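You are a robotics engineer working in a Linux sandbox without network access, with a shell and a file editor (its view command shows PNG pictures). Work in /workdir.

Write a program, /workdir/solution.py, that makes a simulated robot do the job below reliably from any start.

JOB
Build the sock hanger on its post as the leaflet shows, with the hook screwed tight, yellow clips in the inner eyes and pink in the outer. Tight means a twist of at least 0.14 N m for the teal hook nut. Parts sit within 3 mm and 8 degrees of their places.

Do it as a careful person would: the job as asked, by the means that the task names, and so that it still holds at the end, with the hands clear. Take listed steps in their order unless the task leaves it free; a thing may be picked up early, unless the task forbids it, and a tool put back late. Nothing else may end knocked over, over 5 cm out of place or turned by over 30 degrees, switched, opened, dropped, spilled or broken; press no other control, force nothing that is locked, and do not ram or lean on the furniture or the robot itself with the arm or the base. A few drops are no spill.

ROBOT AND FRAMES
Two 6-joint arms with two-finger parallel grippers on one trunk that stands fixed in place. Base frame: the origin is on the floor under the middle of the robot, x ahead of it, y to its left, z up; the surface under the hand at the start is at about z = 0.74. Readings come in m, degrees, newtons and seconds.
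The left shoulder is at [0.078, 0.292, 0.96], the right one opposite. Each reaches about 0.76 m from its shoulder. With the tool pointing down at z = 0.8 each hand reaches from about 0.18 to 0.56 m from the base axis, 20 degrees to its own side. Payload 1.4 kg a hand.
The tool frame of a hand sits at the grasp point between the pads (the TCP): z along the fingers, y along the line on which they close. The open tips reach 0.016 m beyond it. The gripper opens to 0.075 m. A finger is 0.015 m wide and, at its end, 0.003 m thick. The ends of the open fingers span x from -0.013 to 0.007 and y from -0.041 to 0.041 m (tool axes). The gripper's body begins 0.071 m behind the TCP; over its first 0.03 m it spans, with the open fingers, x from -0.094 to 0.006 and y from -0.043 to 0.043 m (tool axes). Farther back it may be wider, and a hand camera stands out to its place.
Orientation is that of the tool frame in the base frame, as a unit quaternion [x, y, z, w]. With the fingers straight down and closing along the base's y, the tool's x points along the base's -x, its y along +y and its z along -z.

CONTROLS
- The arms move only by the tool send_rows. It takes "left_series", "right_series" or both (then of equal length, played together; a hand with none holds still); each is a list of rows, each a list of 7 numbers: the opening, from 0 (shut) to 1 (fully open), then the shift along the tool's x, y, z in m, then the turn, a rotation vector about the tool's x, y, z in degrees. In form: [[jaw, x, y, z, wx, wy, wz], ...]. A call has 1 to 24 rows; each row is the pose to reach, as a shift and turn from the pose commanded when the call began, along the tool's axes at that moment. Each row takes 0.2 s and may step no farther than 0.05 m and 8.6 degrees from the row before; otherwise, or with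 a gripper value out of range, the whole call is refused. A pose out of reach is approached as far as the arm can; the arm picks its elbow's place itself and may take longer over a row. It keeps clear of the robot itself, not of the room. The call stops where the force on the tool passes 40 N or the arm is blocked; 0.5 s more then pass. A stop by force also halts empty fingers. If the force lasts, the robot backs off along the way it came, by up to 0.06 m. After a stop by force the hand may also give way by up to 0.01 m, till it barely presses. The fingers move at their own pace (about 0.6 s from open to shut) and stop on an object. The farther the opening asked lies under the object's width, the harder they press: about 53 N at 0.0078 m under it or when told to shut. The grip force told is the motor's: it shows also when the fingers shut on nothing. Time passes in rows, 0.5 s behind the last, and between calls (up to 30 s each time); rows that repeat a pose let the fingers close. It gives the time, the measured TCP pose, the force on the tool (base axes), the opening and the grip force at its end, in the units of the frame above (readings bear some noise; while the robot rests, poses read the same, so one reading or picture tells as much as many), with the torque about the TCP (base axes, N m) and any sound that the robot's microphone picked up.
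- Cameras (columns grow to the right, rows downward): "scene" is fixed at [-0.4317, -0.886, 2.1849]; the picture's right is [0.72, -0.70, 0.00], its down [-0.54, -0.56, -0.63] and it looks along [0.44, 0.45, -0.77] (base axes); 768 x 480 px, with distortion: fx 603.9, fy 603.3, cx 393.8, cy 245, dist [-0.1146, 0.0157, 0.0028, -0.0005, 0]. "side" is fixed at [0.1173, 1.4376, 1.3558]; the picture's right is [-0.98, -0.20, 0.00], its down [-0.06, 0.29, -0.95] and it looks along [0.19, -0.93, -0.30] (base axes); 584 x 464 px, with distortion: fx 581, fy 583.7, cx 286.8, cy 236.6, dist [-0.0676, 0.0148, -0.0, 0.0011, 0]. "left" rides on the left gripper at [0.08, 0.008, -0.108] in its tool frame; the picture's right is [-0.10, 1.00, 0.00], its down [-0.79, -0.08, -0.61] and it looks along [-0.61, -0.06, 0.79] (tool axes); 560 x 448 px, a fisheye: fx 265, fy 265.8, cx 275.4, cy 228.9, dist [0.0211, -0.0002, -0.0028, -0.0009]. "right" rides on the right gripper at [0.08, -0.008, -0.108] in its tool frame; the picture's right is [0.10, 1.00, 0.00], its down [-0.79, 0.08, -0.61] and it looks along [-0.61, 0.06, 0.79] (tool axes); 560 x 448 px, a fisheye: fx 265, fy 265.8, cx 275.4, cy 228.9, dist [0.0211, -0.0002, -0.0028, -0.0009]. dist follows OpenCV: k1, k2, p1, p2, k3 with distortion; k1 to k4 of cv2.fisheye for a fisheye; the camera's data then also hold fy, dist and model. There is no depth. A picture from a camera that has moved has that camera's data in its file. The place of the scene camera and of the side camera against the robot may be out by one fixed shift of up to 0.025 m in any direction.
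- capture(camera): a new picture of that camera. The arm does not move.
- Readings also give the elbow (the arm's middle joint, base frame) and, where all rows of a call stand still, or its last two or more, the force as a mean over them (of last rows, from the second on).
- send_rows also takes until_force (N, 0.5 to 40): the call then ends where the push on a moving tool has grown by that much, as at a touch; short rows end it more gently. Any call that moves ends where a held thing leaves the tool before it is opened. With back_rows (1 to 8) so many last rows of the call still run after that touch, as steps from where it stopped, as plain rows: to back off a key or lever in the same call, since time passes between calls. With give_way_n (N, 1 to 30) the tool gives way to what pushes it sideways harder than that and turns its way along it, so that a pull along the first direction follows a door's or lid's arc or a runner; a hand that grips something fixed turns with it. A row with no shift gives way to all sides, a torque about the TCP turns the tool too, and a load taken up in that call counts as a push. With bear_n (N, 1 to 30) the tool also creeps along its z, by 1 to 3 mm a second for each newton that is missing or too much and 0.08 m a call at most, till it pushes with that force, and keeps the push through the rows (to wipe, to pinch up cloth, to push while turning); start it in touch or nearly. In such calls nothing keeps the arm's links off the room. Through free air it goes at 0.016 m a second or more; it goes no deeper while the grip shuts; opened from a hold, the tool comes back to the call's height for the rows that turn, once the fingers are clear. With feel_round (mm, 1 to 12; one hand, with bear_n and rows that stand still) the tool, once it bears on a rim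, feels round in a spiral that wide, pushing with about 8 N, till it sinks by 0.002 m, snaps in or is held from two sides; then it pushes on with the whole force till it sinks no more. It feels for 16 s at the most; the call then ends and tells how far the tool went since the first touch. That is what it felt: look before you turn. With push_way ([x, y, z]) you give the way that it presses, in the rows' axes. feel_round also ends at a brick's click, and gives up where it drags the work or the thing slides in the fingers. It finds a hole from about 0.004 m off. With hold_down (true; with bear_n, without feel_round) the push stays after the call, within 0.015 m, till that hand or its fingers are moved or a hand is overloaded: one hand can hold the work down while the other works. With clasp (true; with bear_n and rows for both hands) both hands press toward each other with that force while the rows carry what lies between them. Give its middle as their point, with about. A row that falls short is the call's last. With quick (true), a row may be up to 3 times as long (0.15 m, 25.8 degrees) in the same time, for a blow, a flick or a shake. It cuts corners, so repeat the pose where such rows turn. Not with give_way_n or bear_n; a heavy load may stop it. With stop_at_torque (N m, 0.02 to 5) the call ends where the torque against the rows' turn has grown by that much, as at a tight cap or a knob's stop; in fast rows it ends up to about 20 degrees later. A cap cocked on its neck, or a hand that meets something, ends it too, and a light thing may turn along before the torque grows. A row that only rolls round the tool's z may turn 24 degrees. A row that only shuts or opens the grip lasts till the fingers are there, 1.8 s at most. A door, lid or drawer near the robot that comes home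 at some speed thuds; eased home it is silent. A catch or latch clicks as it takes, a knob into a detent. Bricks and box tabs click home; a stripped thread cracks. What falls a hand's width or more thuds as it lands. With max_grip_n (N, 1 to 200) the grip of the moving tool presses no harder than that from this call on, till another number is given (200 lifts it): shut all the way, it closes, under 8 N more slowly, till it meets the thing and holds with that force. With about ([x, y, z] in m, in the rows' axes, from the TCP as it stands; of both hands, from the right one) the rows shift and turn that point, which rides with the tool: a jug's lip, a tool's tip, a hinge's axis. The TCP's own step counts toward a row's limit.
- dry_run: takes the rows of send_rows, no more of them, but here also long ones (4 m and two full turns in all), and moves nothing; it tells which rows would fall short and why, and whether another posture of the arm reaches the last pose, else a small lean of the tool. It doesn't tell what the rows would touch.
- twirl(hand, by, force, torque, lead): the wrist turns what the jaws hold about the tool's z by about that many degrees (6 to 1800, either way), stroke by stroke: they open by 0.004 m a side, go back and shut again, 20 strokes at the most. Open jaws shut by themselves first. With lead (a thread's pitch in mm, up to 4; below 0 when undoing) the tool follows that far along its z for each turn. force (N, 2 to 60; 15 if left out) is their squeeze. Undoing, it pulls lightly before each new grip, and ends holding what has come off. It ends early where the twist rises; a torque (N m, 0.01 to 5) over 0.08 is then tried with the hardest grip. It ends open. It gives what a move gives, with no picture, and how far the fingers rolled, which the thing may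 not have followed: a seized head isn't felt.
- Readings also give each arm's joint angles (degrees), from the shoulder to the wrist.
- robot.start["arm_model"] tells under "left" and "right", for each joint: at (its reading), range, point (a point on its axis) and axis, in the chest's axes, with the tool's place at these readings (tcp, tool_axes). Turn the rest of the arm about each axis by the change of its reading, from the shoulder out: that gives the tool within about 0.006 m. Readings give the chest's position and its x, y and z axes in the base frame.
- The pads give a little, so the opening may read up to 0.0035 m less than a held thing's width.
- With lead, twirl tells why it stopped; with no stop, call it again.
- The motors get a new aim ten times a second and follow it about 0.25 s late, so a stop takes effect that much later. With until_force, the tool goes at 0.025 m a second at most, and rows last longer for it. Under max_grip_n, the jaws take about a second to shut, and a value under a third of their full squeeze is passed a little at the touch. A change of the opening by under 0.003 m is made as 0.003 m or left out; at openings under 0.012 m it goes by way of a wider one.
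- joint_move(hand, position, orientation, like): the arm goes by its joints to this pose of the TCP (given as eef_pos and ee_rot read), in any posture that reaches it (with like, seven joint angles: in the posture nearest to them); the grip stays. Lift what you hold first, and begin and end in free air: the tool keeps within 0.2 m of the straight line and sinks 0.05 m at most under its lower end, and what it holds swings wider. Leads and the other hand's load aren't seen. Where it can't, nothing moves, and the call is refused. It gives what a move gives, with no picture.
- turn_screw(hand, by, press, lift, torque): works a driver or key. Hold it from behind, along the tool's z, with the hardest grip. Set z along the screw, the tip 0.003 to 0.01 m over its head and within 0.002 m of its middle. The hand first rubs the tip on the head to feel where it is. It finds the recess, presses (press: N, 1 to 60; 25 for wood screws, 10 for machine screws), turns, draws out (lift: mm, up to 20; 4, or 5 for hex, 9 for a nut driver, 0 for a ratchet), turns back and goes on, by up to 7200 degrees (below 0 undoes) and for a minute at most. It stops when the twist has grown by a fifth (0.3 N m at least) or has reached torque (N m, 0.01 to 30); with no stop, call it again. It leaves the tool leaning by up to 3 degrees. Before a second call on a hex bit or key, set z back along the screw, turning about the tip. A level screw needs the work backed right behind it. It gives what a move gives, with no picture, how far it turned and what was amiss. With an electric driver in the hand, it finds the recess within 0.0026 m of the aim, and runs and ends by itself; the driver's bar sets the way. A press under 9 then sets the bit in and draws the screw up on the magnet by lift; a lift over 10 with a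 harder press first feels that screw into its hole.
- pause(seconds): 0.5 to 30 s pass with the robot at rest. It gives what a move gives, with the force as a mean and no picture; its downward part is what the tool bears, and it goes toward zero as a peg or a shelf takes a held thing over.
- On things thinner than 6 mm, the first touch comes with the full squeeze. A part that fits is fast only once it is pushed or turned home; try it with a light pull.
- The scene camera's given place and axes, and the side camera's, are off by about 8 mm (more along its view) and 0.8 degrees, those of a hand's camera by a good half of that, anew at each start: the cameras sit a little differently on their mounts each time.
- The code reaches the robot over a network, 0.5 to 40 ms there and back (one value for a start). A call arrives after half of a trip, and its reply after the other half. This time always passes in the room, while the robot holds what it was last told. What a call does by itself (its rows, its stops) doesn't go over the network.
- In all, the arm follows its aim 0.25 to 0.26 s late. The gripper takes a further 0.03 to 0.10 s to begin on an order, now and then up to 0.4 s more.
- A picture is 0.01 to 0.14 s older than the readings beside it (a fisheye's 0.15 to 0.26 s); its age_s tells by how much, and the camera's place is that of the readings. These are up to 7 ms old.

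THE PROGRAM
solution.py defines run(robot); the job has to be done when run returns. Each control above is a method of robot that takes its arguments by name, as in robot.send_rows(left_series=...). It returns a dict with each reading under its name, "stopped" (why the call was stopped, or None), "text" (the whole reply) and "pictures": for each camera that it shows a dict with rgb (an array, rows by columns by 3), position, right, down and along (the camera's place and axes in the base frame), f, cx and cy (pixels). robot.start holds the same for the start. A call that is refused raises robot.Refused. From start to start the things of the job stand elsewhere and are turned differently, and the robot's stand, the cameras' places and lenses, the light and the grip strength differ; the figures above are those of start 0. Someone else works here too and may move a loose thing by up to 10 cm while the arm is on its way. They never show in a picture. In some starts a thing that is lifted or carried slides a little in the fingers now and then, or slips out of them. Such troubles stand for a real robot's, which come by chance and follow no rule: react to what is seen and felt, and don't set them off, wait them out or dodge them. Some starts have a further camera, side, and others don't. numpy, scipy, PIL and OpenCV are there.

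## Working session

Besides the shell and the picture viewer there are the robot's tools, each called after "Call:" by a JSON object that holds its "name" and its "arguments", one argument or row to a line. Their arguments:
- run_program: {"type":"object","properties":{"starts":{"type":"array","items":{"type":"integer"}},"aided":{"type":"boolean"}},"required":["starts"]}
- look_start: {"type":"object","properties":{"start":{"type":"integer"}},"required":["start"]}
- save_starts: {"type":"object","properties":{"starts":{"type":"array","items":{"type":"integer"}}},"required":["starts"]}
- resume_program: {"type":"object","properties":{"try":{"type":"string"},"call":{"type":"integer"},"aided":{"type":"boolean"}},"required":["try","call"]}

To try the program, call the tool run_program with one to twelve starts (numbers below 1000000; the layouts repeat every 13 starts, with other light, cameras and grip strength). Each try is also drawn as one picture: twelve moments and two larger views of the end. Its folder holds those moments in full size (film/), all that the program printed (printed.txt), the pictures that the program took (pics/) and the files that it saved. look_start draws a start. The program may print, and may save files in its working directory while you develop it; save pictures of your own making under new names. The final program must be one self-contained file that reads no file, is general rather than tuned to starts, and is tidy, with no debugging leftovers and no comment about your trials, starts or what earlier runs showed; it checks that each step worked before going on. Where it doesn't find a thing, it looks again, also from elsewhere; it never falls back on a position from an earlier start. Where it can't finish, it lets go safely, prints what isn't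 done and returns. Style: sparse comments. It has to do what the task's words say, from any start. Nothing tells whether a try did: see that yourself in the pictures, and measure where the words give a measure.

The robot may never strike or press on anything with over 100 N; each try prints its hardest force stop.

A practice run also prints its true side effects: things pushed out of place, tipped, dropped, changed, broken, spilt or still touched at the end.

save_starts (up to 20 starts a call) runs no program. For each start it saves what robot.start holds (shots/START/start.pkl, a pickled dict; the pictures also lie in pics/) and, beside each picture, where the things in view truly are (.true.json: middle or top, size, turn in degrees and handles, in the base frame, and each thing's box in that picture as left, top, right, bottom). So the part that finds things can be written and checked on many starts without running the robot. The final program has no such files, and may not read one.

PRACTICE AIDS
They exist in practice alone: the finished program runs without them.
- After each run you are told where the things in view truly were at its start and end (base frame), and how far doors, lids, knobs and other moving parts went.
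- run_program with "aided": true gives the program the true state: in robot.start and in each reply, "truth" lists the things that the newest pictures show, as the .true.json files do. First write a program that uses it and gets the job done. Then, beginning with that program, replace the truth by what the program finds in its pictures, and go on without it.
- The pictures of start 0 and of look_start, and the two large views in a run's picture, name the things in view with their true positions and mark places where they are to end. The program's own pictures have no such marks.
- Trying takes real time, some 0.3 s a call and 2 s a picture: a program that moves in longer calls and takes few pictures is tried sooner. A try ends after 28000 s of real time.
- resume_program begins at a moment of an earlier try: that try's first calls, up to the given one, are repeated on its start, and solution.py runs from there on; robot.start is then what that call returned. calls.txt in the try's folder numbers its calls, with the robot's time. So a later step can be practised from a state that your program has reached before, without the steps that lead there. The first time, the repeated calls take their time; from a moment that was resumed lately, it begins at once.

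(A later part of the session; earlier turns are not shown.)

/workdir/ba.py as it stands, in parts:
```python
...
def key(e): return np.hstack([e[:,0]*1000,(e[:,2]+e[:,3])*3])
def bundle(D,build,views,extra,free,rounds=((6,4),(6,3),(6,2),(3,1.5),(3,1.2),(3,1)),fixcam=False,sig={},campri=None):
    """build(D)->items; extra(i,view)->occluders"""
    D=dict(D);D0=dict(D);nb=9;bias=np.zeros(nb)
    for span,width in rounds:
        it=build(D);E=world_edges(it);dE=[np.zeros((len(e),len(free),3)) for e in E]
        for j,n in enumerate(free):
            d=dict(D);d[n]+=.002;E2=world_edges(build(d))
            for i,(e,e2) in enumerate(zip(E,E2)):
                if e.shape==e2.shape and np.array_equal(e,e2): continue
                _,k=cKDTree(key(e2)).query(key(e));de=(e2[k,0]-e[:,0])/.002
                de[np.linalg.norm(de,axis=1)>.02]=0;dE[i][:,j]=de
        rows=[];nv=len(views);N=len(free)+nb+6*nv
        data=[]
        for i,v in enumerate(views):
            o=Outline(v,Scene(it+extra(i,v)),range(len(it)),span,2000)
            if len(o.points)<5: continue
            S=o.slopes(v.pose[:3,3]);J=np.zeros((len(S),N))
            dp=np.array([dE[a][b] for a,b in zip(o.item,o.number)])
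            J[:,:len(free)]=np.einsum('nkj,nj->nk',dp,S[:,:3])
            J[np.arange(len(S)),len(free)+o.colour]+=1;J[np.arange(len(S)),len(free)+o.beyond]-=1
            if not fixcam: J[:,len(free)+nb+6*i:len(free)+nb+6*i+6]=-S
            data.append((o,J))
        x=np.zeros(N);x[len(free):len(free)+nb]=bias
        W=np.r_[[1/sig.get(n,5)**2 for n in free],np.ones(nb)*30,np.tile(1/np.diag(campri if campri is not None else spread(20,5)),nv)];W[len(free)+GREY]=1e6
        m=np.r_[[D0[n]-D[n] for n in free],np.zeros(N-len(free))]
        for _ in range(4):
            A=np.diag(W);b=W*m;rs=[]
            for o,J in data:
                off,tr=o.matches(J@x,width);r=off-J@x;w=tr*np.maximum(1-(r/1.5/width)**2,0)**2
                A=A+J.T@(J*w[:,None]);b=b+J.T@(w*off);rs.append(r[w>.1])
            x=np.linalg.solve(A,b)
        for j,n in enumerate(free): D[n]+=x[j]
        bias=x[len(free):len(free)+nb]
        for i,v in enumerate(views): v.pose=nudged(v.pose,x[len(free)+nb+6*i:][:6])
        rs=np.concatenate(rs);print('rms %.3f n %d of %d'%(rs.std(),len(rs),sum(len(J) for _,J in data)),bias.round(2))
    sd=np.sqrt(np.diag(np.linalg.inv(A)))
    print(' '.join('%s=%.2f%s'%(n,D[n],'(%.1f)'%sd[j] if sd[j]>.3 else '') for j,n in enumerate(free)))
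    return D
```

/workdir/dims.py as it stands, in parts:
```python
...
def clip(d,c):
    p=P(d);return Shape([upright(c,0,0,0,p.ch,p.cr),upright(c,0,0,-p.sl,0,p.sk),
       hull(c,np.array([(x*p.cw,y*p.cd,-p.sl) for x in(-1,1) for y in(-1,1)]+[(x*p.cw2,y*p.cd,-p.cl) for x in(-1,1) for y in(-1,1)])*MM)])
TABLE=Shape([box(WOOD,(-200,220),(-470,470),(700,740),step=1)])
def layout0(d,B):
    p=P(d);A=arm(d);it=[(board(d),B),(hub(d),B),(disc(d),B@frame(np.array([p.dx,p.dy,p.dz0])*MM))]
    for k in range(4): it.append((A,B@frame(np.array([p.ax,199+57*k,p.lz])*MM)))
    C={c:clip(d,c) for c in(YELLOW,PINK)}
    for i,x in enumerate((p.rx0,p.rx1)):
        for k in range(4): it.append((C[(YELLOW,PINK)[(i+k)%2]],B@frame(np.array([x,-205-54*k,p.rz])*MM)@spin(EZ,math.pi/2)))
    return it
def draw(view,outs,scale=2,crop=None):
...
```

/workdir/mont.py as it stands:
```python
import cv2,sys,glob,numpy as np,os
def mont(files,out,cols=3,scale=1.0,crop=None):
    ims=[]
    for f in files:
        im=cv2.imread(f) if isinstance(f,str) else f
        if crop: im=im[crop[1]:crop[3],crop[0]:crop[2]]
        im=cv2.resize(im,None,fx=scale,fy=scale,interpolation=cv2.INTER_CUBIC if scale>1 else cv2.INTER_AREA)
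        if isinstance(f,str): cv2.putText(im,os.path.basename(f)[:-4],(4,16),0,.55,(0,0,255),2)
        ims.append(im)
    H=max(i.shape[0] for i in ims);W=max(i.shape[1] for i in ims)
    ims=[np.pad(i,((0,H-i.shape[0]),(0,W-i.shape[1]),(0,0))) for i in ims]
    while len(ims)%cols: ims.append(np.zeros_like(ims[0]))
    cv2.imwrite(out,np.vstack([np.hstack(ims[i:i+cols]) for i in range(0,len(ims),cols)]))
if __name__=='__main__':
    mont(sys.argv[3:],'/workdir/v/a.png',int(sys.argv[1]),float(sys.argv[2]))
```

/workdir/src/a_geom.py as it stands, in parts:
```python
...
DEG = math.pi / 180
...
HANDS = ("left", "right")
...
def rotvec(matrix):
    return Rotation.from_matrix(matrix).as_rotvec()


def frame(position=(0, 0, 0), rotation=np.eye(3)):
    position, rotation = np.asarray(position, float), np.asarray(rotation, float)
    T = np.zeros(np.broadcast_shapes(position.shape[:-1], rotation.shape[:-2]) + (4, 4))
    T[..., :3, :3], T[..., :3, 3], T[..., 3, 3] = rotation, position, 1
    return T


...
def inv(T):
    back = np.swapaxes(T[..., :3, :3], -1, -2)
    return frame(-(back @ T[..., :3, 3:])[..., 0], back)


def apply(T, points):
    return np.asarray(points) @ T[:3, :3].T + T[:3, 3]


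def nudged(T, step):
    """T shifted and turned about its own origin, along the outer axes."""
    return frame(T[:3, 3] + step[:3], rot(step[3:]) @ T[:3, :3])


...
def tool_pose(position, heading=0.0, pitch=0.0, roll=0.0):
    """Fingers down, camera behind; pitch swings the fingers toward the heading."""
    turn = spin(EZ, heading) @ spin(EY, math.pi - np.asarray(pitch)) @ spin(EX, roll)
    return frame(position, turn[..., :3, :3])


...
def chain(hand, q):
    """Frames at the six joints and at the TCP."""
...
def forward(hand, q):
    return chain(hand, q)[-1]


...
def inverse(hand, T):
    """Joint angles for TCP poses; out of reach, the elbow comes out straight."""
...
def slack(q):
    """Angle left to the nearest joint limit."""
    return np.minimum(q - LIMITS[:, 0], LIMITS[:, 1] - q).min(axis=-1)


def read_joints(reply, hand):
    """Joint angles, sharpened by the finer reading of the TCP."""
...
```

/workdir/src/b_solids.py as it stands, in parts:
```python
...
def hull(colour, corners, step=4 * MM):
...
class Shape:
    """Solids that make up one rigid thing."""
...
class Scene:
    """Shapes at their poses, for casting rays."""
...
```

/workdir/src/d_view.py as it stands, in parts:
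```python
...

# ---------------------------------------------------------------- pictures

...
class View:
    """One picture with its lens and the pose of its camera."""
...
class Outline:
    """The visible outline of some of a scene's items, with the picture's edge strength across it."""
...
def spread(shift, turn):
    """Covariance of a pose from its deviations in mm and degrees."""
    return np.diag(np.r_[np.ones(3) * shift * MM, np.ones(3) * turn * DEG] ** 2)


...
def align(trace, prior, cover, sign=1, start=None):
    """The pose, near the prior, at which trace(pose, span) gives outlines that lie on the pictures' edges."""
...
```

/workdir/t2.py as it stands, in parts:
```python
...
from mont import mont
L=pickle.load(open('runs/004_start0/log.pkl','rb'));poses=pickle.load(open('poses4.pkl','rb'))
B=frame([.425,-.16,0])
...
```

View /workdir/v/a.png

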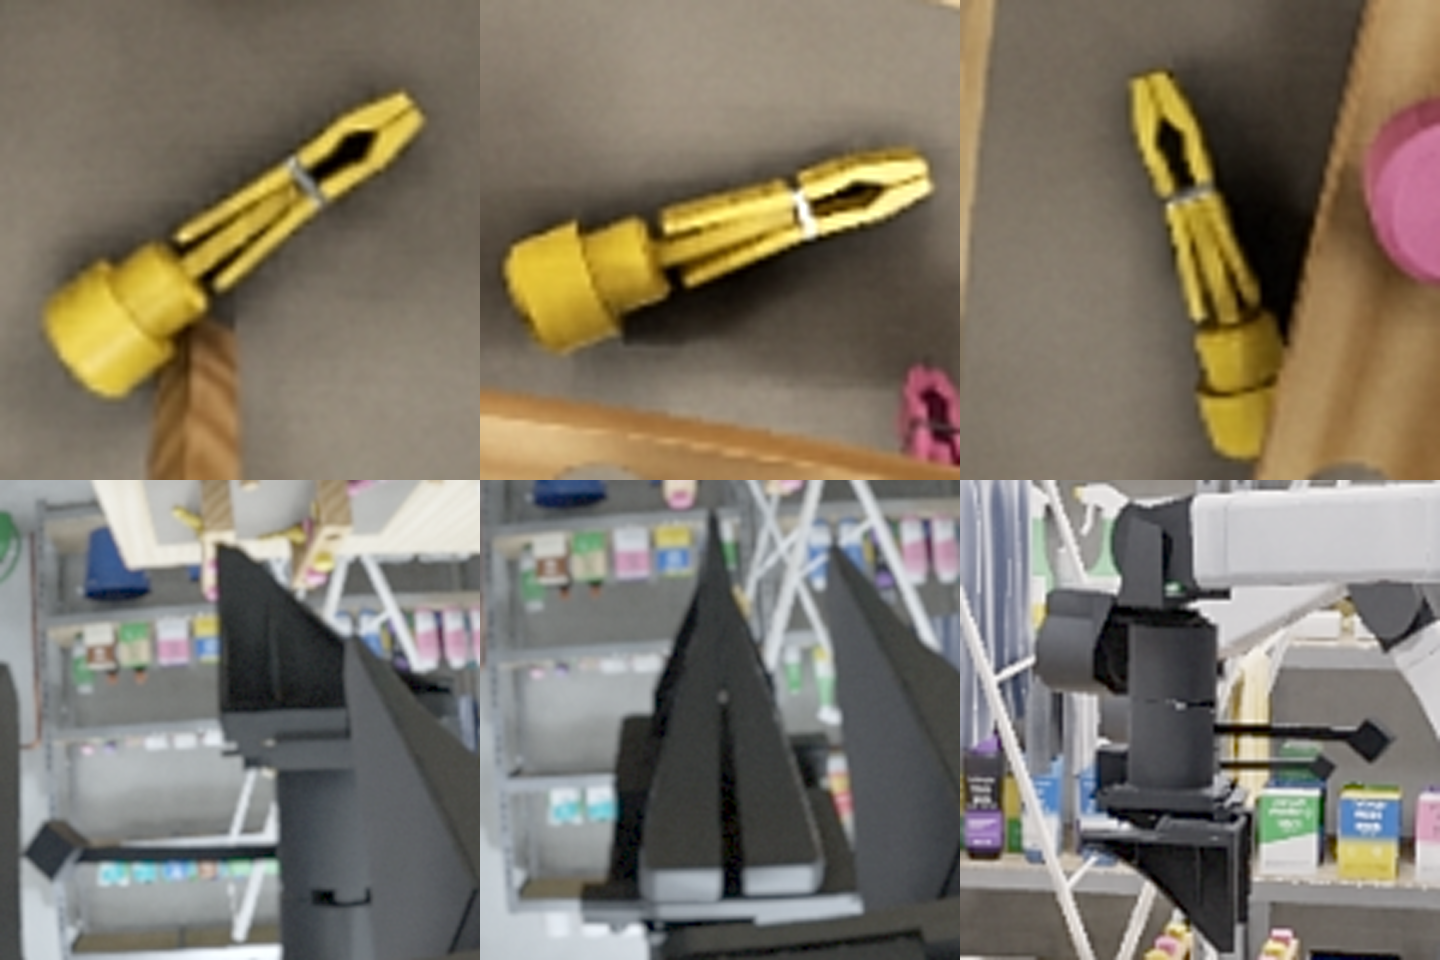

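```bash
cd /workdir; python3 - <<'EOF'
s=open('ba.py').read()
s=s.replace("sig={},campri=None):","sig={},campri=None,group=None,which=None,prior=None):")
s=s.replace("o=Outline(v,Scene(it+extra(i,v)),range(len(it)),span,2000)","w=list(range(len(it))) if which is None else which(i)\n            o=Outline(v,Scene([it[k] for k in w]+extra(i,v)),range(len(w)),span,2000);o.item=np.array(w)[o.item];i=group[i]")
s=s.replace("nv=len(views);","nv=max(group)+1;").replace("    D=dict(D);D0=dict(D);","    group=group or list(range(len(views)))\n    D=dict(D);D0=dict(D);")
s=s.replace("        for _ in range(4):","        if prior is not None:\n            for i,v in enumerate(views): m[len(free)+nb+6*group[i]:][:6]=gap(prior[i],v.pose)\n        for _ in range(4):")
s=s.replace("x[len(free)+nb+6*i:][:6])","x[len(free)+nb+6*group[i]:][:6])")
open('ba.py','w').write(s)
EOF
cat > t4.py <<'EOF'
from ba import *
import pickle,glob
from mont import mont
np.set_printoptions(precision=2,suppress=True,linewidth=170)
Z=[16,8,-5,-25,-58]
F=dict(xb=7,t0=2,t1=4,t2=8,t3=16,t4=29,x0=0,x1=-8,x2=-20,x3=-42,x4=-85,g0=0,g1=0,g2=0,g3=.5,g4=1.5,z4=-58,z0=16,h0=0,h1=0,h2=0,h3=0,h4=0)
def finger(d,s):
    z=[d['z0']]+Z[1:4]+[d['z4']]
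    lev=[[(d['xb'],s*d[f'g{k}'],z[k]),(d['xb'],s*d[f't{k}'],z[k]),(d[f'x{k}'],s*d[f'h{k}'],z[k]),(d[f'x{k}'],s*(d[f'h{k}']+3),z[k])] for k in range(5)]
    return Shape([hull(BLACK,np.array(lev[k]+lev[k+1])*MM,.002) for k in range(4)])
def nominal(h):
    s=1 if h=='left' else -1
    R=Rotation.from_matrix(np.array([[-.1*s,.995,0],[-.788,-.079*s,-.611],[-.608,-.061*s,.792]]).T).as_matrix()
    return frame([.08,.008*s,-.108],R)
V=[];G=[];W=[];H=[];Ms={h:[] for h in HANDS};ids={}
def add(pic,r,h,key):
    v=View(pic);Ms[h].append(inv(forward(h,read_joints(r,h)))@v.pose);V.append(v);G.append(ids.setdefault((key,h),len(ids)));W.append(r[h+'_width']);H.append(h)
for f in sorted(glob.glob('shots/*/start.pkl')):
    st=pickle.load(open(f,'rb'))
    for h in HANDS: add(st['pictures'][h],st,h,int(f.split('/')[1]))
for l in pickle.load(open('runs/004_start0/log.pkl','rb')): add(l['c']['pictures'][l['h']],l['r'],l['h'],0)
for l in pickle.load(open('runs/005_start2/log.pkl','rb')):
    for h,p in l['pics'].items(): add(p,l['r'],h,2)
NM={h:frame(np.mean([M[:3,3] for M in Ms[h]],0),Rotation.from_matrix([M[:3,:3] for M in Ms[h]]).mean().as_matrix()) for h in HANDS}
for h in HANDS: print(NM[h][:3,3]*1000,Rotation.from_matrix(NM[h][:3,:3]).as_euler('ZYZ',degrees=True),NM[h][:3,:3].T.ravel().round(4).tolist())
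ws=sorted({round(w,3) for w in W});print(ws)
def build(d):
    a,b=finger(d,1),finger(d,-1);return [x for w in ws for x in ((a,frame([0,w/2,0])),(b,frame([0,-w/2,0])))]
which=lambda i:[2*ws.index(round(W[i],3))+k for k in(0,1)]
BODY=Shape([box(BLACK,(-94,8),(-70,70),(-200,-57))]);ex=lambda i,v:[(BODY,np.eye(4))]
it=build(F);first={}
for i,v in enumerate(V):
    def trace(pose,span):
        v.pose=pose;return [Outline(v,Scene([it[k] for k in which(i)]+ex(i,v)),[0,1],span)]
    if G[i] not in first: first[G[i]]=align(trace,NM[H[i]],spread(3,.35),-1).pose
    v.pose=first[G[i]]
F=bundle(F,build,V,ex,[k for k in F if k not in('xb','z0','g0','h0','z4')],group=G,which=which,prior=[NM[h] for h in H],campri=spread(3,.35)*10,rounds=((7,4),(6,3),(6,2),(3,1.5),(3,1.2),(3,1)))
g=np.array([gap(V[G.index(k)].pose,NM[H[G.index(k)]]) for k in range(len(ids))])/([MM]*3+[DEG]*3);print(g.mean(0),g.std(0));print(g[:4])
it=build(F);json.dump(F,open('finger.json','w'))
mont([draw(V[i],[Outline(V[i],Scene([it[k] for k in which(i)]+ex(i,V[i])),[0,1],3)],3,(90,170,470,370))for i in (0,3,49,50)],'v/a.png',2,.8)
EOF
time python3 t4.py
```

```text
[  79.71    8.11 -107.5 ] [-174.42   37.72  -90.01] [-0.0971, 0.9953, 0.0001, -0.7873, -0.0767, -0.6117, -0.6088, -0.0595, 0.7911]
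[  79.93   -7.72 -107.18] [174.38  37.72 -90.02] [0.0982, 0.9952, 0.0002, -0.7872, 0.0778, -0.6118, -0.6088, 0.0599, 0.791]
[0.0, 0.022, 0.075]
rms 0.649 n 11888 of 12128 [-0.83  0.    0.    0.    0.    0.    0.    0.83  0.  ]
rms 0.556 n 12174 of 12530 [-1.17  0.    0.    0.    0.    0.    0.    1.17  0.  ]
rms 0.433 n 12702 of 13401 [-1.21  0.    0.    0.    0.    0.    0.    1.21  0.  ]
rms 0.434 n 8842 of 13154 [-0.85  0.    0.    0.    0.    0.    0.    0.85  0.  ]
rms 0.384 n 9633 of 13036 [-0.96  0.    0.    0.    0.    0.    0.    0.96  0.  ]
rms 0.349 n 9785 of 13004 [-0.91  0.    0.    0.    0.    0.    0.    0.91  0.  ]
t0=0.90 t1=2.63 t2=4.42 t3=12.29 t4=26.28 x0=-2.76(0.4) x1=-2.76(0.5) x2=-16.96(2.1) x3=-38.38(3.0) x4=-83.49(4.7) g1=-2.97 g2=-4.41 g3=-10.55 g4=1.50(5.0) h1=-1.78 h2=-1.07(0.5) h3=0.93(0.8) h4=8.68(1.2)
[-1.3  -0.2   5.45 -0.15 -0.05  0.1 ] [3.11 3.05 3.4  0.64 0.3  1.33]
[[-1.67 -3.16  4.54 -0.75 -0.6  -1.4 ]
 [-0.11  4.    1.88 -0.6   0.2  -0.18]
 [ 0.35 -2.13 -0.13 -0.13  0.23 -0.78]
 [-4.64  3.84  8.69  0.52  0.22  0.77]]
real	0m7.033s
user	0m9.403s
sys	0m0.392s
```

View /workdir/v/a.png

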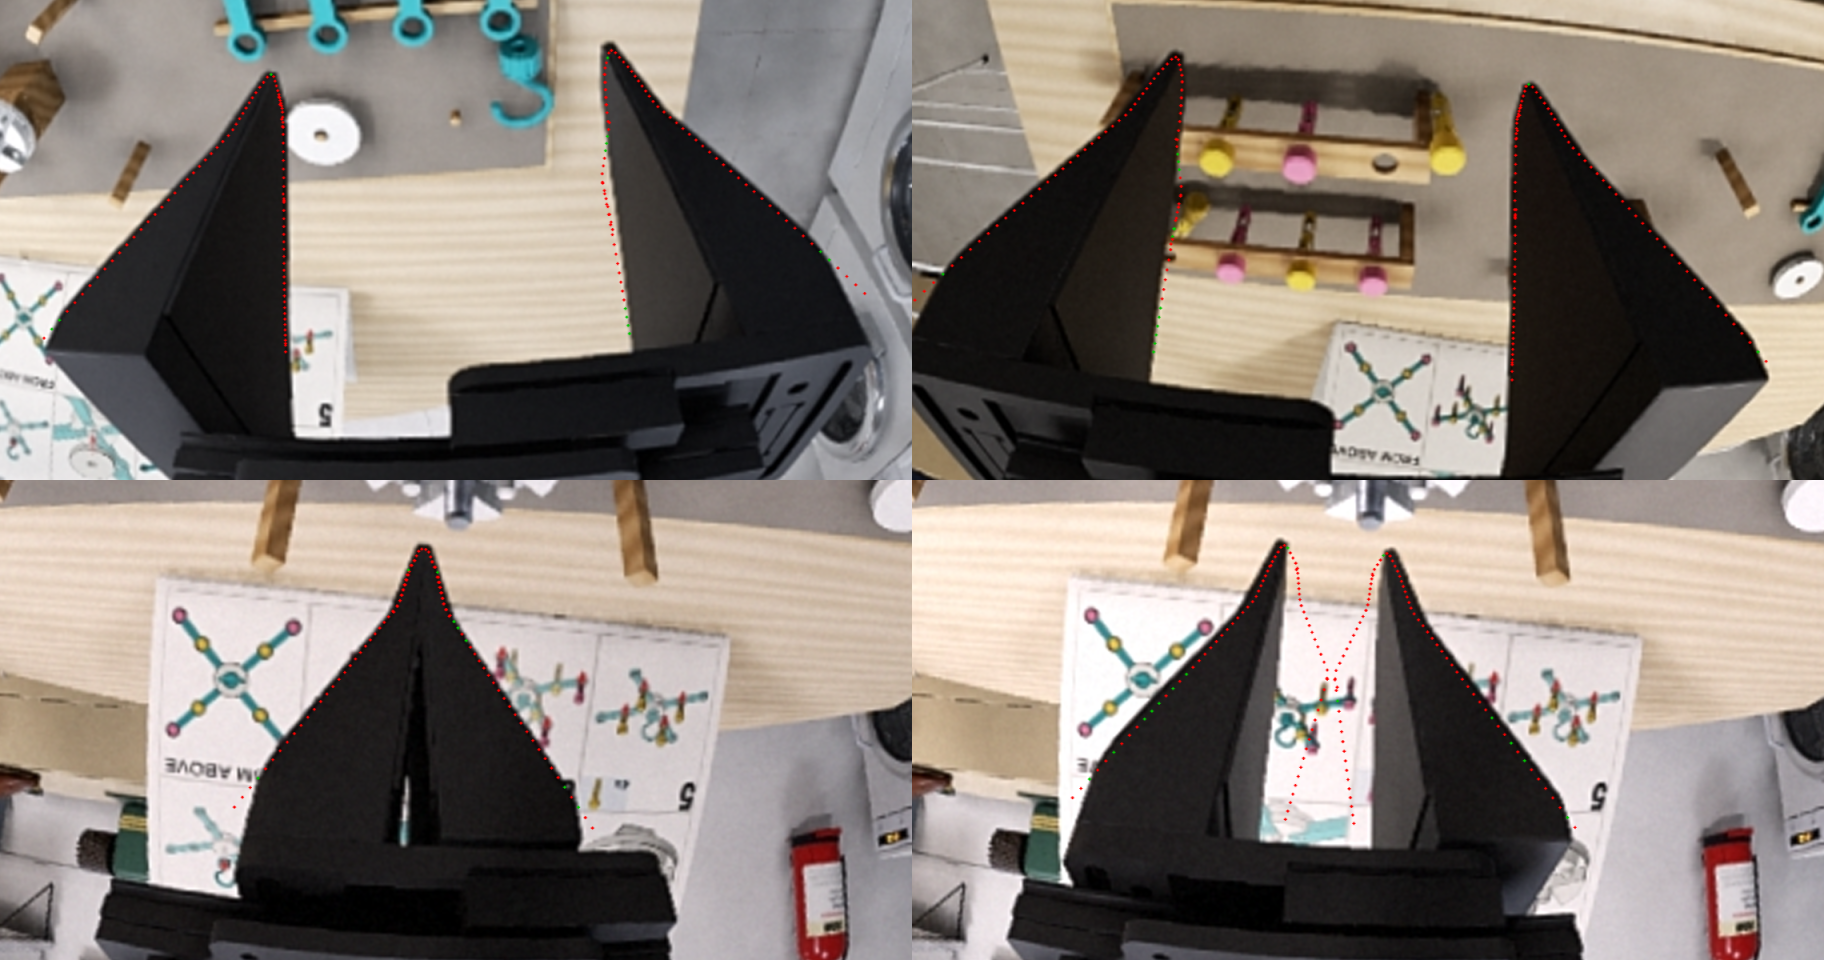

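```bash
cd /workdir; python3 - <<'EOF'
s=open('t4.py').read()
a=s.index('Z=[');b=s.index('def nominal')
s=s[:a]+'''F=dict(xb=7,t0=1.8,t1=4.5,t2=14,t3=22,t4=25,x0=0,x4=-85,g=0.5,h=0.5,z0=16,z1=-2,z2=-27,z3=-47,z4=-58,xc=7)
def finger(d,s):
    z=[d[f'z{k}'] for k in range(5)];f=[(z[0]-a)/(z[0]-z[4]) for a in z]
    lev=[[(d['xb']+f[k]*(d['xc']-d['xb']),s*y,z[k]) for y in (f[k]*d['g'],d[f't{k}'])]+[(d['x0']+f[k]*(d['x4']-d['x0']),s*(f[k]*d['h']+y),z[k]) for y in (0,2)] for k in range(5)]
    return Shape([hull(BLACK,np.array(lev[k]+lev[k+1])*MM,.002) for k in range(4)])
'''+s[b:]
s=s.replace("('xb','z0','g0','h0','z4')","('xb','z0','z4','g','x4','z2')").replace("spread(3,.35)*10","spread(3,.35)*3").replace("for h in HANDS: print(NM","for h in (): print(NM")
open('t4.py','w').write(s)
s=open('ba.py').read().replace("np.ones(nb)*30","np.ones(nb)*3000");open('ba.py','w').write(s)
EOF
time python3 t4.py
```

```text
[0.0, 0.022, 0.075]
rms 0.699 n 11489 of 11645 [-0.06  0.    0.    0.    0.    0.    0.    0.06  0.  ]
rms 0.598 n 11537 of 11722 [-0.03  0.    0.    0.    0.    0.    0.    0.03  0.  ]
rms 0.540 n 11463 of 11732 [-0.02  0.    0.    0.    0.    0.    0.    0.02  0.  ]
rms 0.428 n 11466 of 11888 [ 0.  0.  0.  0.  0.  0.  0. -0.  0.]
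rms 0.341 n 11328 of 11873 [-0.01  0.    0.    0.    0.    0.    0.    0.01  0.  ]
rms 0.318 n 10993 of 11621 [-0.01  0.    0.    0.    0.    0.    0.    0.01  0.  ]
t0=2.88 t1=6.27 t2=12.41 t3=20.28 t4=23.35 x0=-5.51 h=6.03 z1=-9.12 z3=-47.49(0.6) xc=9.45
[-0.3  -0.58  0.96 -0.21  0.11 -0.05] [3.15 2.44 3.79 0.47 0.31 0.56]
[[-0.57 -1.44 -0.04 -0.64 -0.5  -0.73]
 [ 1.24  4.71 -3.16 -0.32  0.33  0.04]
 [ 1.82 -1.06 -5.2  -0.2   0.23 -0.33]
 [-4.05  2.09  5.15  0.31  0.48  0.09]]
real	0m7.353s
user	0m9.843s
sys	0m0.346s
```

View /workdir/v/a.png

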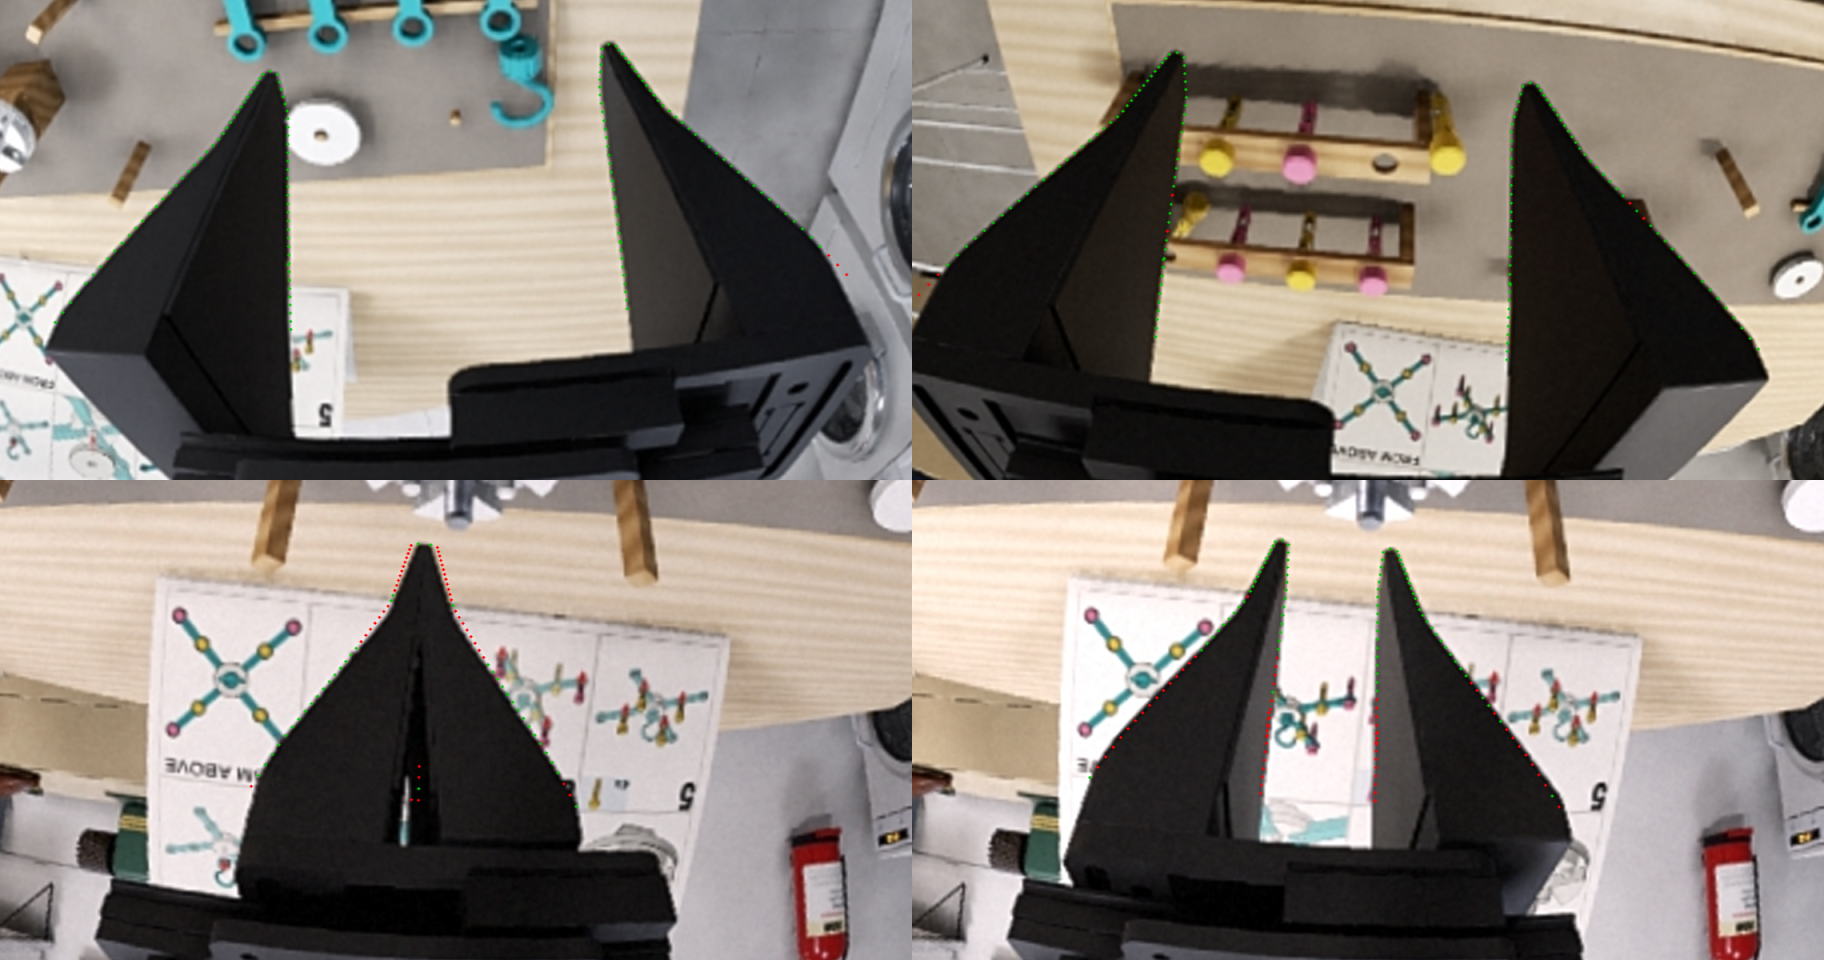

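```bash
cd /workdir; python3 - <<'EOF'
import json
D=json.load(open('dims.json'))
D.update(bz=748.6,inset=5.1,mz=749,post=20,postz=811,pr=105,pw=5,pl=6,pz=817,rw=14,ry0=-397,ry1=-175,rt=8,leg=10,lx0=-118,lx1=-28,lw=4,ly0=175,ly1=395,dr=28.5,nx=65,ny=335,nr=3.5,nz=760,hr=29,hz0=811,hz1=817,hz2=826,hs=7.6,sr=4,aw=7,ah=7.5,ab=3.3,e1=62.4,e2=122.4,er=13,eb=8.6,cr=10.8,ch=13,sk=8.2,sl=10,cw=6.2,cd=4.3,cl=59.5,cw2=4)
json.dump(D,open('dims.json','w'))
EOF
cat > t5.py <<'EOF'
from dims import *
import pickle
from scipy.optimize import least_squares
np.set_printoptions(precision=2,suppress=True,linewidth=170)
G=Shape([hull(BLACK,np.array([(9,s*36,18),(9,s*42,18),(-5,s*40,18),(9,s*36,-71),(9,s*75,-71),(-90,s*36,-71),(-90,s*75,-71)])*MM) for s in(-1,1)]+[box(BLACK,(-94,10),(-70,70),(-200,-55))])
data={}
for s,B in ((7,(.475,-.26,0)),(10,(.425,-.26,0)),(0,(.425,-.16,0))):
    L=pickle.load(open(f'runs/005_start{s}/log.pkl' if s else 'runs/004_start0/log.pkl','rb'));B=frame(B);it=layout0(D,B)
    for l in L:
        h=l['h'];pic=l['pics'].get(h) if s else l['c']['pictures'][h]
        if pic is None: continue
        v=View(pic);q=read_joints(l['r'],h);T=forward(h,q);M=inv(T)@v.pose
        def trace(pose,span):
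            v.pose=pose
            return [Outline(v,Scene(it+[(TABLE,B),(G,pose@inv(M))]),range(len(it)),span)]
        f=align(trace,v.pose.copy(),spread(7,2.5),-1)
        data.setdefault((s,h),[]).append(dict(q=q,cmd=inverse(h,l['cmd']),cam=f.pose,cover=f.cover,M=M,share=f.share,n=f.count,tag=l['tag']))
pickle.dump(data,open('cal.pkl','wb'))
for k,d in data.items(): print(k,np.array([x['share'] for x in d]))
EOF
python3 t5.py; cat > t6.py <<'EOF'
from dims import *
import pickle
from scipy.optimize import least_squares
np.set_printoptions(precision=2,suppress=True,linewidth=170)
data=pickle.load(open('cal.pkl','rb'))
def grav(h,q):
    F=chain(h,q);ax=[f[:3,:3]@a for f,a in zip(F,AXES)];o=[f[:3,3] for f in F]
    m=[(1,1.3,(o[1]+o[2])/2),(2,1.0,(o[2]+o[3])/2),(3,.45,o[4]),(5,.9,apply(F[6],[-.044,0,-.1]))]
    return np.array([sum(ax[j]@np.cross(c-o[j],[0,0,-9.81*w]) for k,w,c in m if k>=j) for j in range(6)])
for (s,h),d in data.items():
    d=[x for x in d if x['share']>.8];M=frame(np.mean([x['M'][:3,3] for x in d],0),d[0]['M'][:3,:3])
    g=np.array([grav(h,x['q']) for x in d]);sg=np.array([np.clip((x['cmd']-x['q'])/DEG/.2,-1,1) for x in d])
    for name in ('off','off+grav','off+grav+play','off+grav+play+base','off+grav+play+gain','off+grav+play+sgng'):
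        def res(p,raw=False):
            R=[]
            for x,gi,si in zip(d,g,sg):
                q=x['q']+p[6:12]*DEG+('grav' in name)*p[12:18]*gi*DEG+('play' in name)*p[18:24]*si*DEG+('gain' in name)*p[24:30]*DEG*x['q']+('sgng' in name)*p[24:30]*DEG*np.tanh(gi/.1)
                T=forward(h,q)
                if 'base' in name: T=nudged(frame(SHOULDER[h]),p[24:30]*np.r_[[MM]*3,[DEG]*3])@frame(-SHOULDER[h])@T
                C=T@nudged(M,p[:6]*np.r_[[MM]*3,[DEG]*3])
                e=gap(x['cam']@inv(M),C@inv(M))/np.r_[[MM]*3,[DEG]*3];R.append(e)
            R=np.array(R)
            return R if raw else np.r_[(R*[1,1,1,4,4,4]).ravel(),p[:6]/[4,4,4,.5,.5,.5]*.5,p[6:]*.15]
        r=least_squares(res,np.zeros(30));print(s,h,len(d),name,res(r.x,True).std(0),r.x[24:] if name.count('+')>2 else '')
        if name=='off+grav+play': print(r.x[:24].reshape(4,6))
EOF
python3 t6.py
```

```text
(7, 'right') [0.88 0.89 0.95 0.9  0.91 0.91 0.93 0.88 0.92 0.92 0.9  0.87 0.89 0.91 0.87 0.86 0.93 0.93 0.92 0.93 0.93 0.93 0.93 0.92]
(7, 'left') [0.85 0.84 0.86 0.91 0.9  0.91 0.94 0.86 0.89 0.85 0.84 0.89 0.94 0.8  0.88 0.92]
(10, 'right') [0.82 0.83 0.89 0.85 0.87 0.87 0.92 0.9  0.85 0.96 0.92 0.93 0.88 0.87 0.93 0.83 0.92 0.92 0.91 0.91 0.91 0.92 0.92 0.9 ]
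(10, 'left') [0.76 0.82 0.84 0.86 0.91 0.83 0.83 0.86 0.89 0.83 0.87 0.88 0.87 0.82 0.88 0.85]
(0, 'right') [0.94 0.94 0.95 0.94 0.97 0.95 0.95 0.95 0.94 0.93 0.94 0.94 0.95 0.95 0.93]
(0, 'left') [0.84 0.89 0.91 0.87 0.87 0.89 0.89 0.96 0.96 0.95]
7 right 24 off [1.38 3.19 1.23 0.2  0.24 0.1 ] 
7 right 24 off+grav [1.19 3.21 0.62 0.21 0.17 0.11] 
7 right 24 off+grav+play [0.95 3.07 0.49 0.22 0.14 0.1 ] 
[[-3.03 -3.91  4.67 -0.08  0.26  0.15]
 [-0.04  3.02 -4.55  3.2   0.18  0.65]
 [-0.   -0.1   0.32  0.5   0.8  -0.  ]
 [-0.18 -0.08 -0.01 -0.07  0.05 -0.04]]
7 right 24 off+grav+play+base [0.42 0.37 0.25 0.06 0.08 0.07] [12.01 -0.11 -2.37 -0.15 -0.72  0.03]
7 right 24 off+grav+play+gain [0.58 1.05 0.47 0.2  0.14 0.37] [-1.34  0.59  0.02 -0.46 -1.19  0.3 ]
7 right 24 off+grav+play+sgng [0.86 2.51 0.48 0.23 0.15 0.12] [-0.    1.58 -2.37  0.2   2.63  0.  ]
7 left 15 off [0.9  1.08 1.7  0.36 0.22 0.17] 
7 left 15 off+grav [0.98 1.02 1.51 0.28 0.13 0.17] 
7 left 15 off+grav+play [0.41 0.55 1.01 0.24 0.11 0.15] 
[[ 0.45  3.34 -4.75 -0.2  -0.88 -0.07]
 [ 0.1  -0.47 -2.22  0.52 -0.3   1.62]
 [-0.    0.08  0.4   0.36  1.06 -0.  ]
 [-0.18 -0.1   0.07 -0.01  0.13 -0.01]]
7 left 15 off+grav+play+base [0.33 0.52 0.26 0.04 0.04 0.09] [ 0.26 -0.01 -0.22  0.09 -1.25  0.09]
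7 left 15 off+grav+play+gain [0.37 0.56 1.03 0.24 0.1  0.15] [-0.   -0.51  0.14  0.44  0.48  0.09]
7 left 15 off+grav+play+sgng [0.41 0.57 1.01 0.24 0.11 0.16] [ 0.   -0.23 -1.13  0.03 -0.13  0.  ]
10 right 24 off [0.91 0.9  0.61 0.27 0.18 0.16] 
10 right 24 off+grav [0.82 0.88 0.53 0.25 0.15 0.16] 
10 right 24 off+grav+play [0.7  0.58 0.53 0.24 0.14 0.11] 
[[ 1.68 -2.35 -5.12  0.08 -0.16  0.06]
 [ 0.63 -0.73 -0.54 -0.16  0.99 -0.89]
 [ 0.    0.03  0.17  0.37  1.28  0.  ]
 [-0.17 -0.   -0.02 -0.07 -0.05 -0.03]]
10 right 24 off+grav+play+base [0.41 0.46 0.27 0.08 0.09 0.12] [ 0.04  1.98 -4.08 -0.03 -0.87  0.18]
10 right 24 off+grav+play+gain [0.67 0.55 0.54 0.25 0.13 0.11] [-0.01  0.13 -0.1   0.47  0.01  0.07]
10 right 24 off+grav+play+sgng [0.66 0.59 0.54 0.24 0.14 0.12] [-0.   -0.34 -0.28  0.08  0.44  0.  ]
10 left 15 off [0.94 2.59 1.47 0.25 0.23 0.16] 
10 left 15 off+grav [0.96 2.52 1.29 0.22 0.14 0.16] 
10 left 15 off+grav+play [0.99 1.4  0.9  0.21 0.16 0.16] 
[[ 2.52 -3.06  2.02 -0.05  0.02  0.18]
 [ 0.59  1.57 -2.9   2.22  0.44  3.29]
 [-0.   -0.03  0.2   0.96  0.4  -0.  ]
 [-0.3  -0.04  0.14  0.04 -0.13 -0.08]]
10 left 15 off+grav+play+base [0.48 0.35 0.27 0.08 0.1  0.07] [ 7.32 -0.87 -1.88 -0.01 -0.83  0.15]
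10 left 15 off+grav+play+gain [0.75 1.02 0.82 0.22 0.17 0.22] [-0.5  -1.17  0.5   0.53 -0.15 -0.12]
10 left 15 off+grav+play+sgng [0.94 1.4  0.91 0.21 0.17 0.15] [ 0.    0.76 -1.57  0.18  0.05  0.  ]
0 right 15 off [1.52 4.8  2.32 0.25 0.28 0.16] 
0 right 15 off+grav [1.08 4.8  0.97 0.27 0.27 0.15] 
0 right 15 off+grav+play [0.97 3.53 0.61 0.37 0.13 0.24] 
[[ -4.61   4.24  -4.27  -0.32  -0.16  -0.03]
 [ -0.     2.54 -14.01   3.53   1.14   4.54]
 [  0.    -0.06   2.6   -1.21  10.83   0.  ]
 [ -0.4   -0.07   0.09  -0.13   0.83   0.1 ]]
0 right 15 off+grav+play+base [0.21 0.44 0.11 0.05 0.05 0.09] [14.55 -3.04 -0.71 -0.18 -0.74  0.14]
0 right 15 off+grav+play+gain [0.5  1.36 0.54 0.25 0.13 0.46] [-1.55  2.66  0.13 -0.05 -3.03 -0.6 ]
0 right 15 off+grav+play+sgng [0.95 3.52 0.58 0.38 0.13 0.24] [ 0.    1.3  -6.86 -0.25 -0.11  0.  ]
0 left 10 off [0.73 1.15 0.82 0.2  0.19 0.15] 
0 left 10 off+grav [0.44 1.15 0.47 0.14 0.1  0.14] 
0 left 10 off+grav+play [0.37 0.92 0.36 0.12 0.09 0.13] 
[[-0.92  0.88  0.01 -0.11 -0.72 -0.05]
 [ 0.18 -0.12 -1.45  0.22 -0.22 -0.95]
 [ 0.    0.01  0.31  0.43  0.99  0.  ]
 [-0.11 -0.01  0.02 -0.11 -0.08 -0.02]]
0 left 10 off+grav+play+base [0.28 0.43 0.17 0.05 0.04 0.09] [ 2.25  1.63 -0.39 -0.12 -1.09 -0.03]
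0 left 10 off+grav+play+gain [0.39 0.83 0.32 0.13 0.09 0.13] [-0.14 -0.47  0.07 -0.24 -0.57  0.03]
0 left 10 off+grav+play+sgng [0.36 0.9  0.32 0.12 0.09 0.13] [-0.   -0.01 -0.92  0.21  0.5   0.  ]
```

```bash
cd /workdir
cat > solution.py <<'EOF'
import sys; sys.path.insert(0,'/workdir/src')
from a_geom import *
import pickle,time
def run(robot):
    LOG=[]
    cmd={h:forward(h,read_joints(robot.start,h)) for h in HANDS};jaw={'left':1,'right':1}
    tr=robot.start['truth'];B=np.array([t for t in tr if 'board' in t['name']][0]['centre'])+[.02,0,0];B[2]=0
    def go(h,T,j=None,tag='',cams=None,hold=2):
        if j is not None: jaw[h]=j
        if slack(inverse(h,T))<0: return
        D=inv(cmd[h])@T;w=rotvec(D[:3,:3])/DEG
        n=int(max(1,np.ceil(np.linalg.norm(D[:3,3])/.035),np.ceil(np.linalg.norm(w)/8)))
        rows=[[jaw[h]]+list(D[:3,3]*k/n)+list(w*k/n) for k in list(range(1,n+1))+[n]*min(hold,24-n)]
        r=robot.send_rows(**{h+'_series':rows});cmd[h]=T
        pics={c:robot.capture(camera=c)['pictures'][c] for c in ([h] if cams is None else cams)}
        LOG.append(dict(h=h,cmd=T,r={k:v for k,v in r.items() if k!='pictures'},pics=pics,tag=tag))
    tp=lambda p,a=0,b=0,c=0:tool_pose(p,a*DEG,b*DEG,c*DEG)
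    go('right',tp([.33,-.4,1.0]),cams=[])
    for j in (1,.7,.4,.15): go('right',tp(B+[-.02,-.1,.9],0,5),j,'jaw')
    go('right',tp(B+[0,-.05,.95],20,40),1,'leaflet');go('right',tp(B+[-.05,-.25,.95],-60,40),1,'leaflet')
    n=np.array([t for t in tr if 'nut' in t['name']][0]['centre']);n[2]=.84
    for j in (1,.7,.4,.15): go('left',tp([B[0]-.06,n[1],.86],0,5),j,'jaw')
    for a,b,c in ((0,25,0),(50,25,-25),(-50,25,25),(-10,40,0)): go('left',tp(n,a,b,c),1,'nut')
    go('left',tp([B[0]-.06,B[1]+.27,.93],-90,15),1,'side')
    for a,b,j in ((0,0,.05),(0,30,.05),(10,15,.05)):
        go('right',tp([B[0]-.10,B[1]+.15,.87],a,b),j,'side',['left','right'],4)
    pickle.dump(LOG,open('log.pkl','wb'))
EOF
```

```text
(no output)
```

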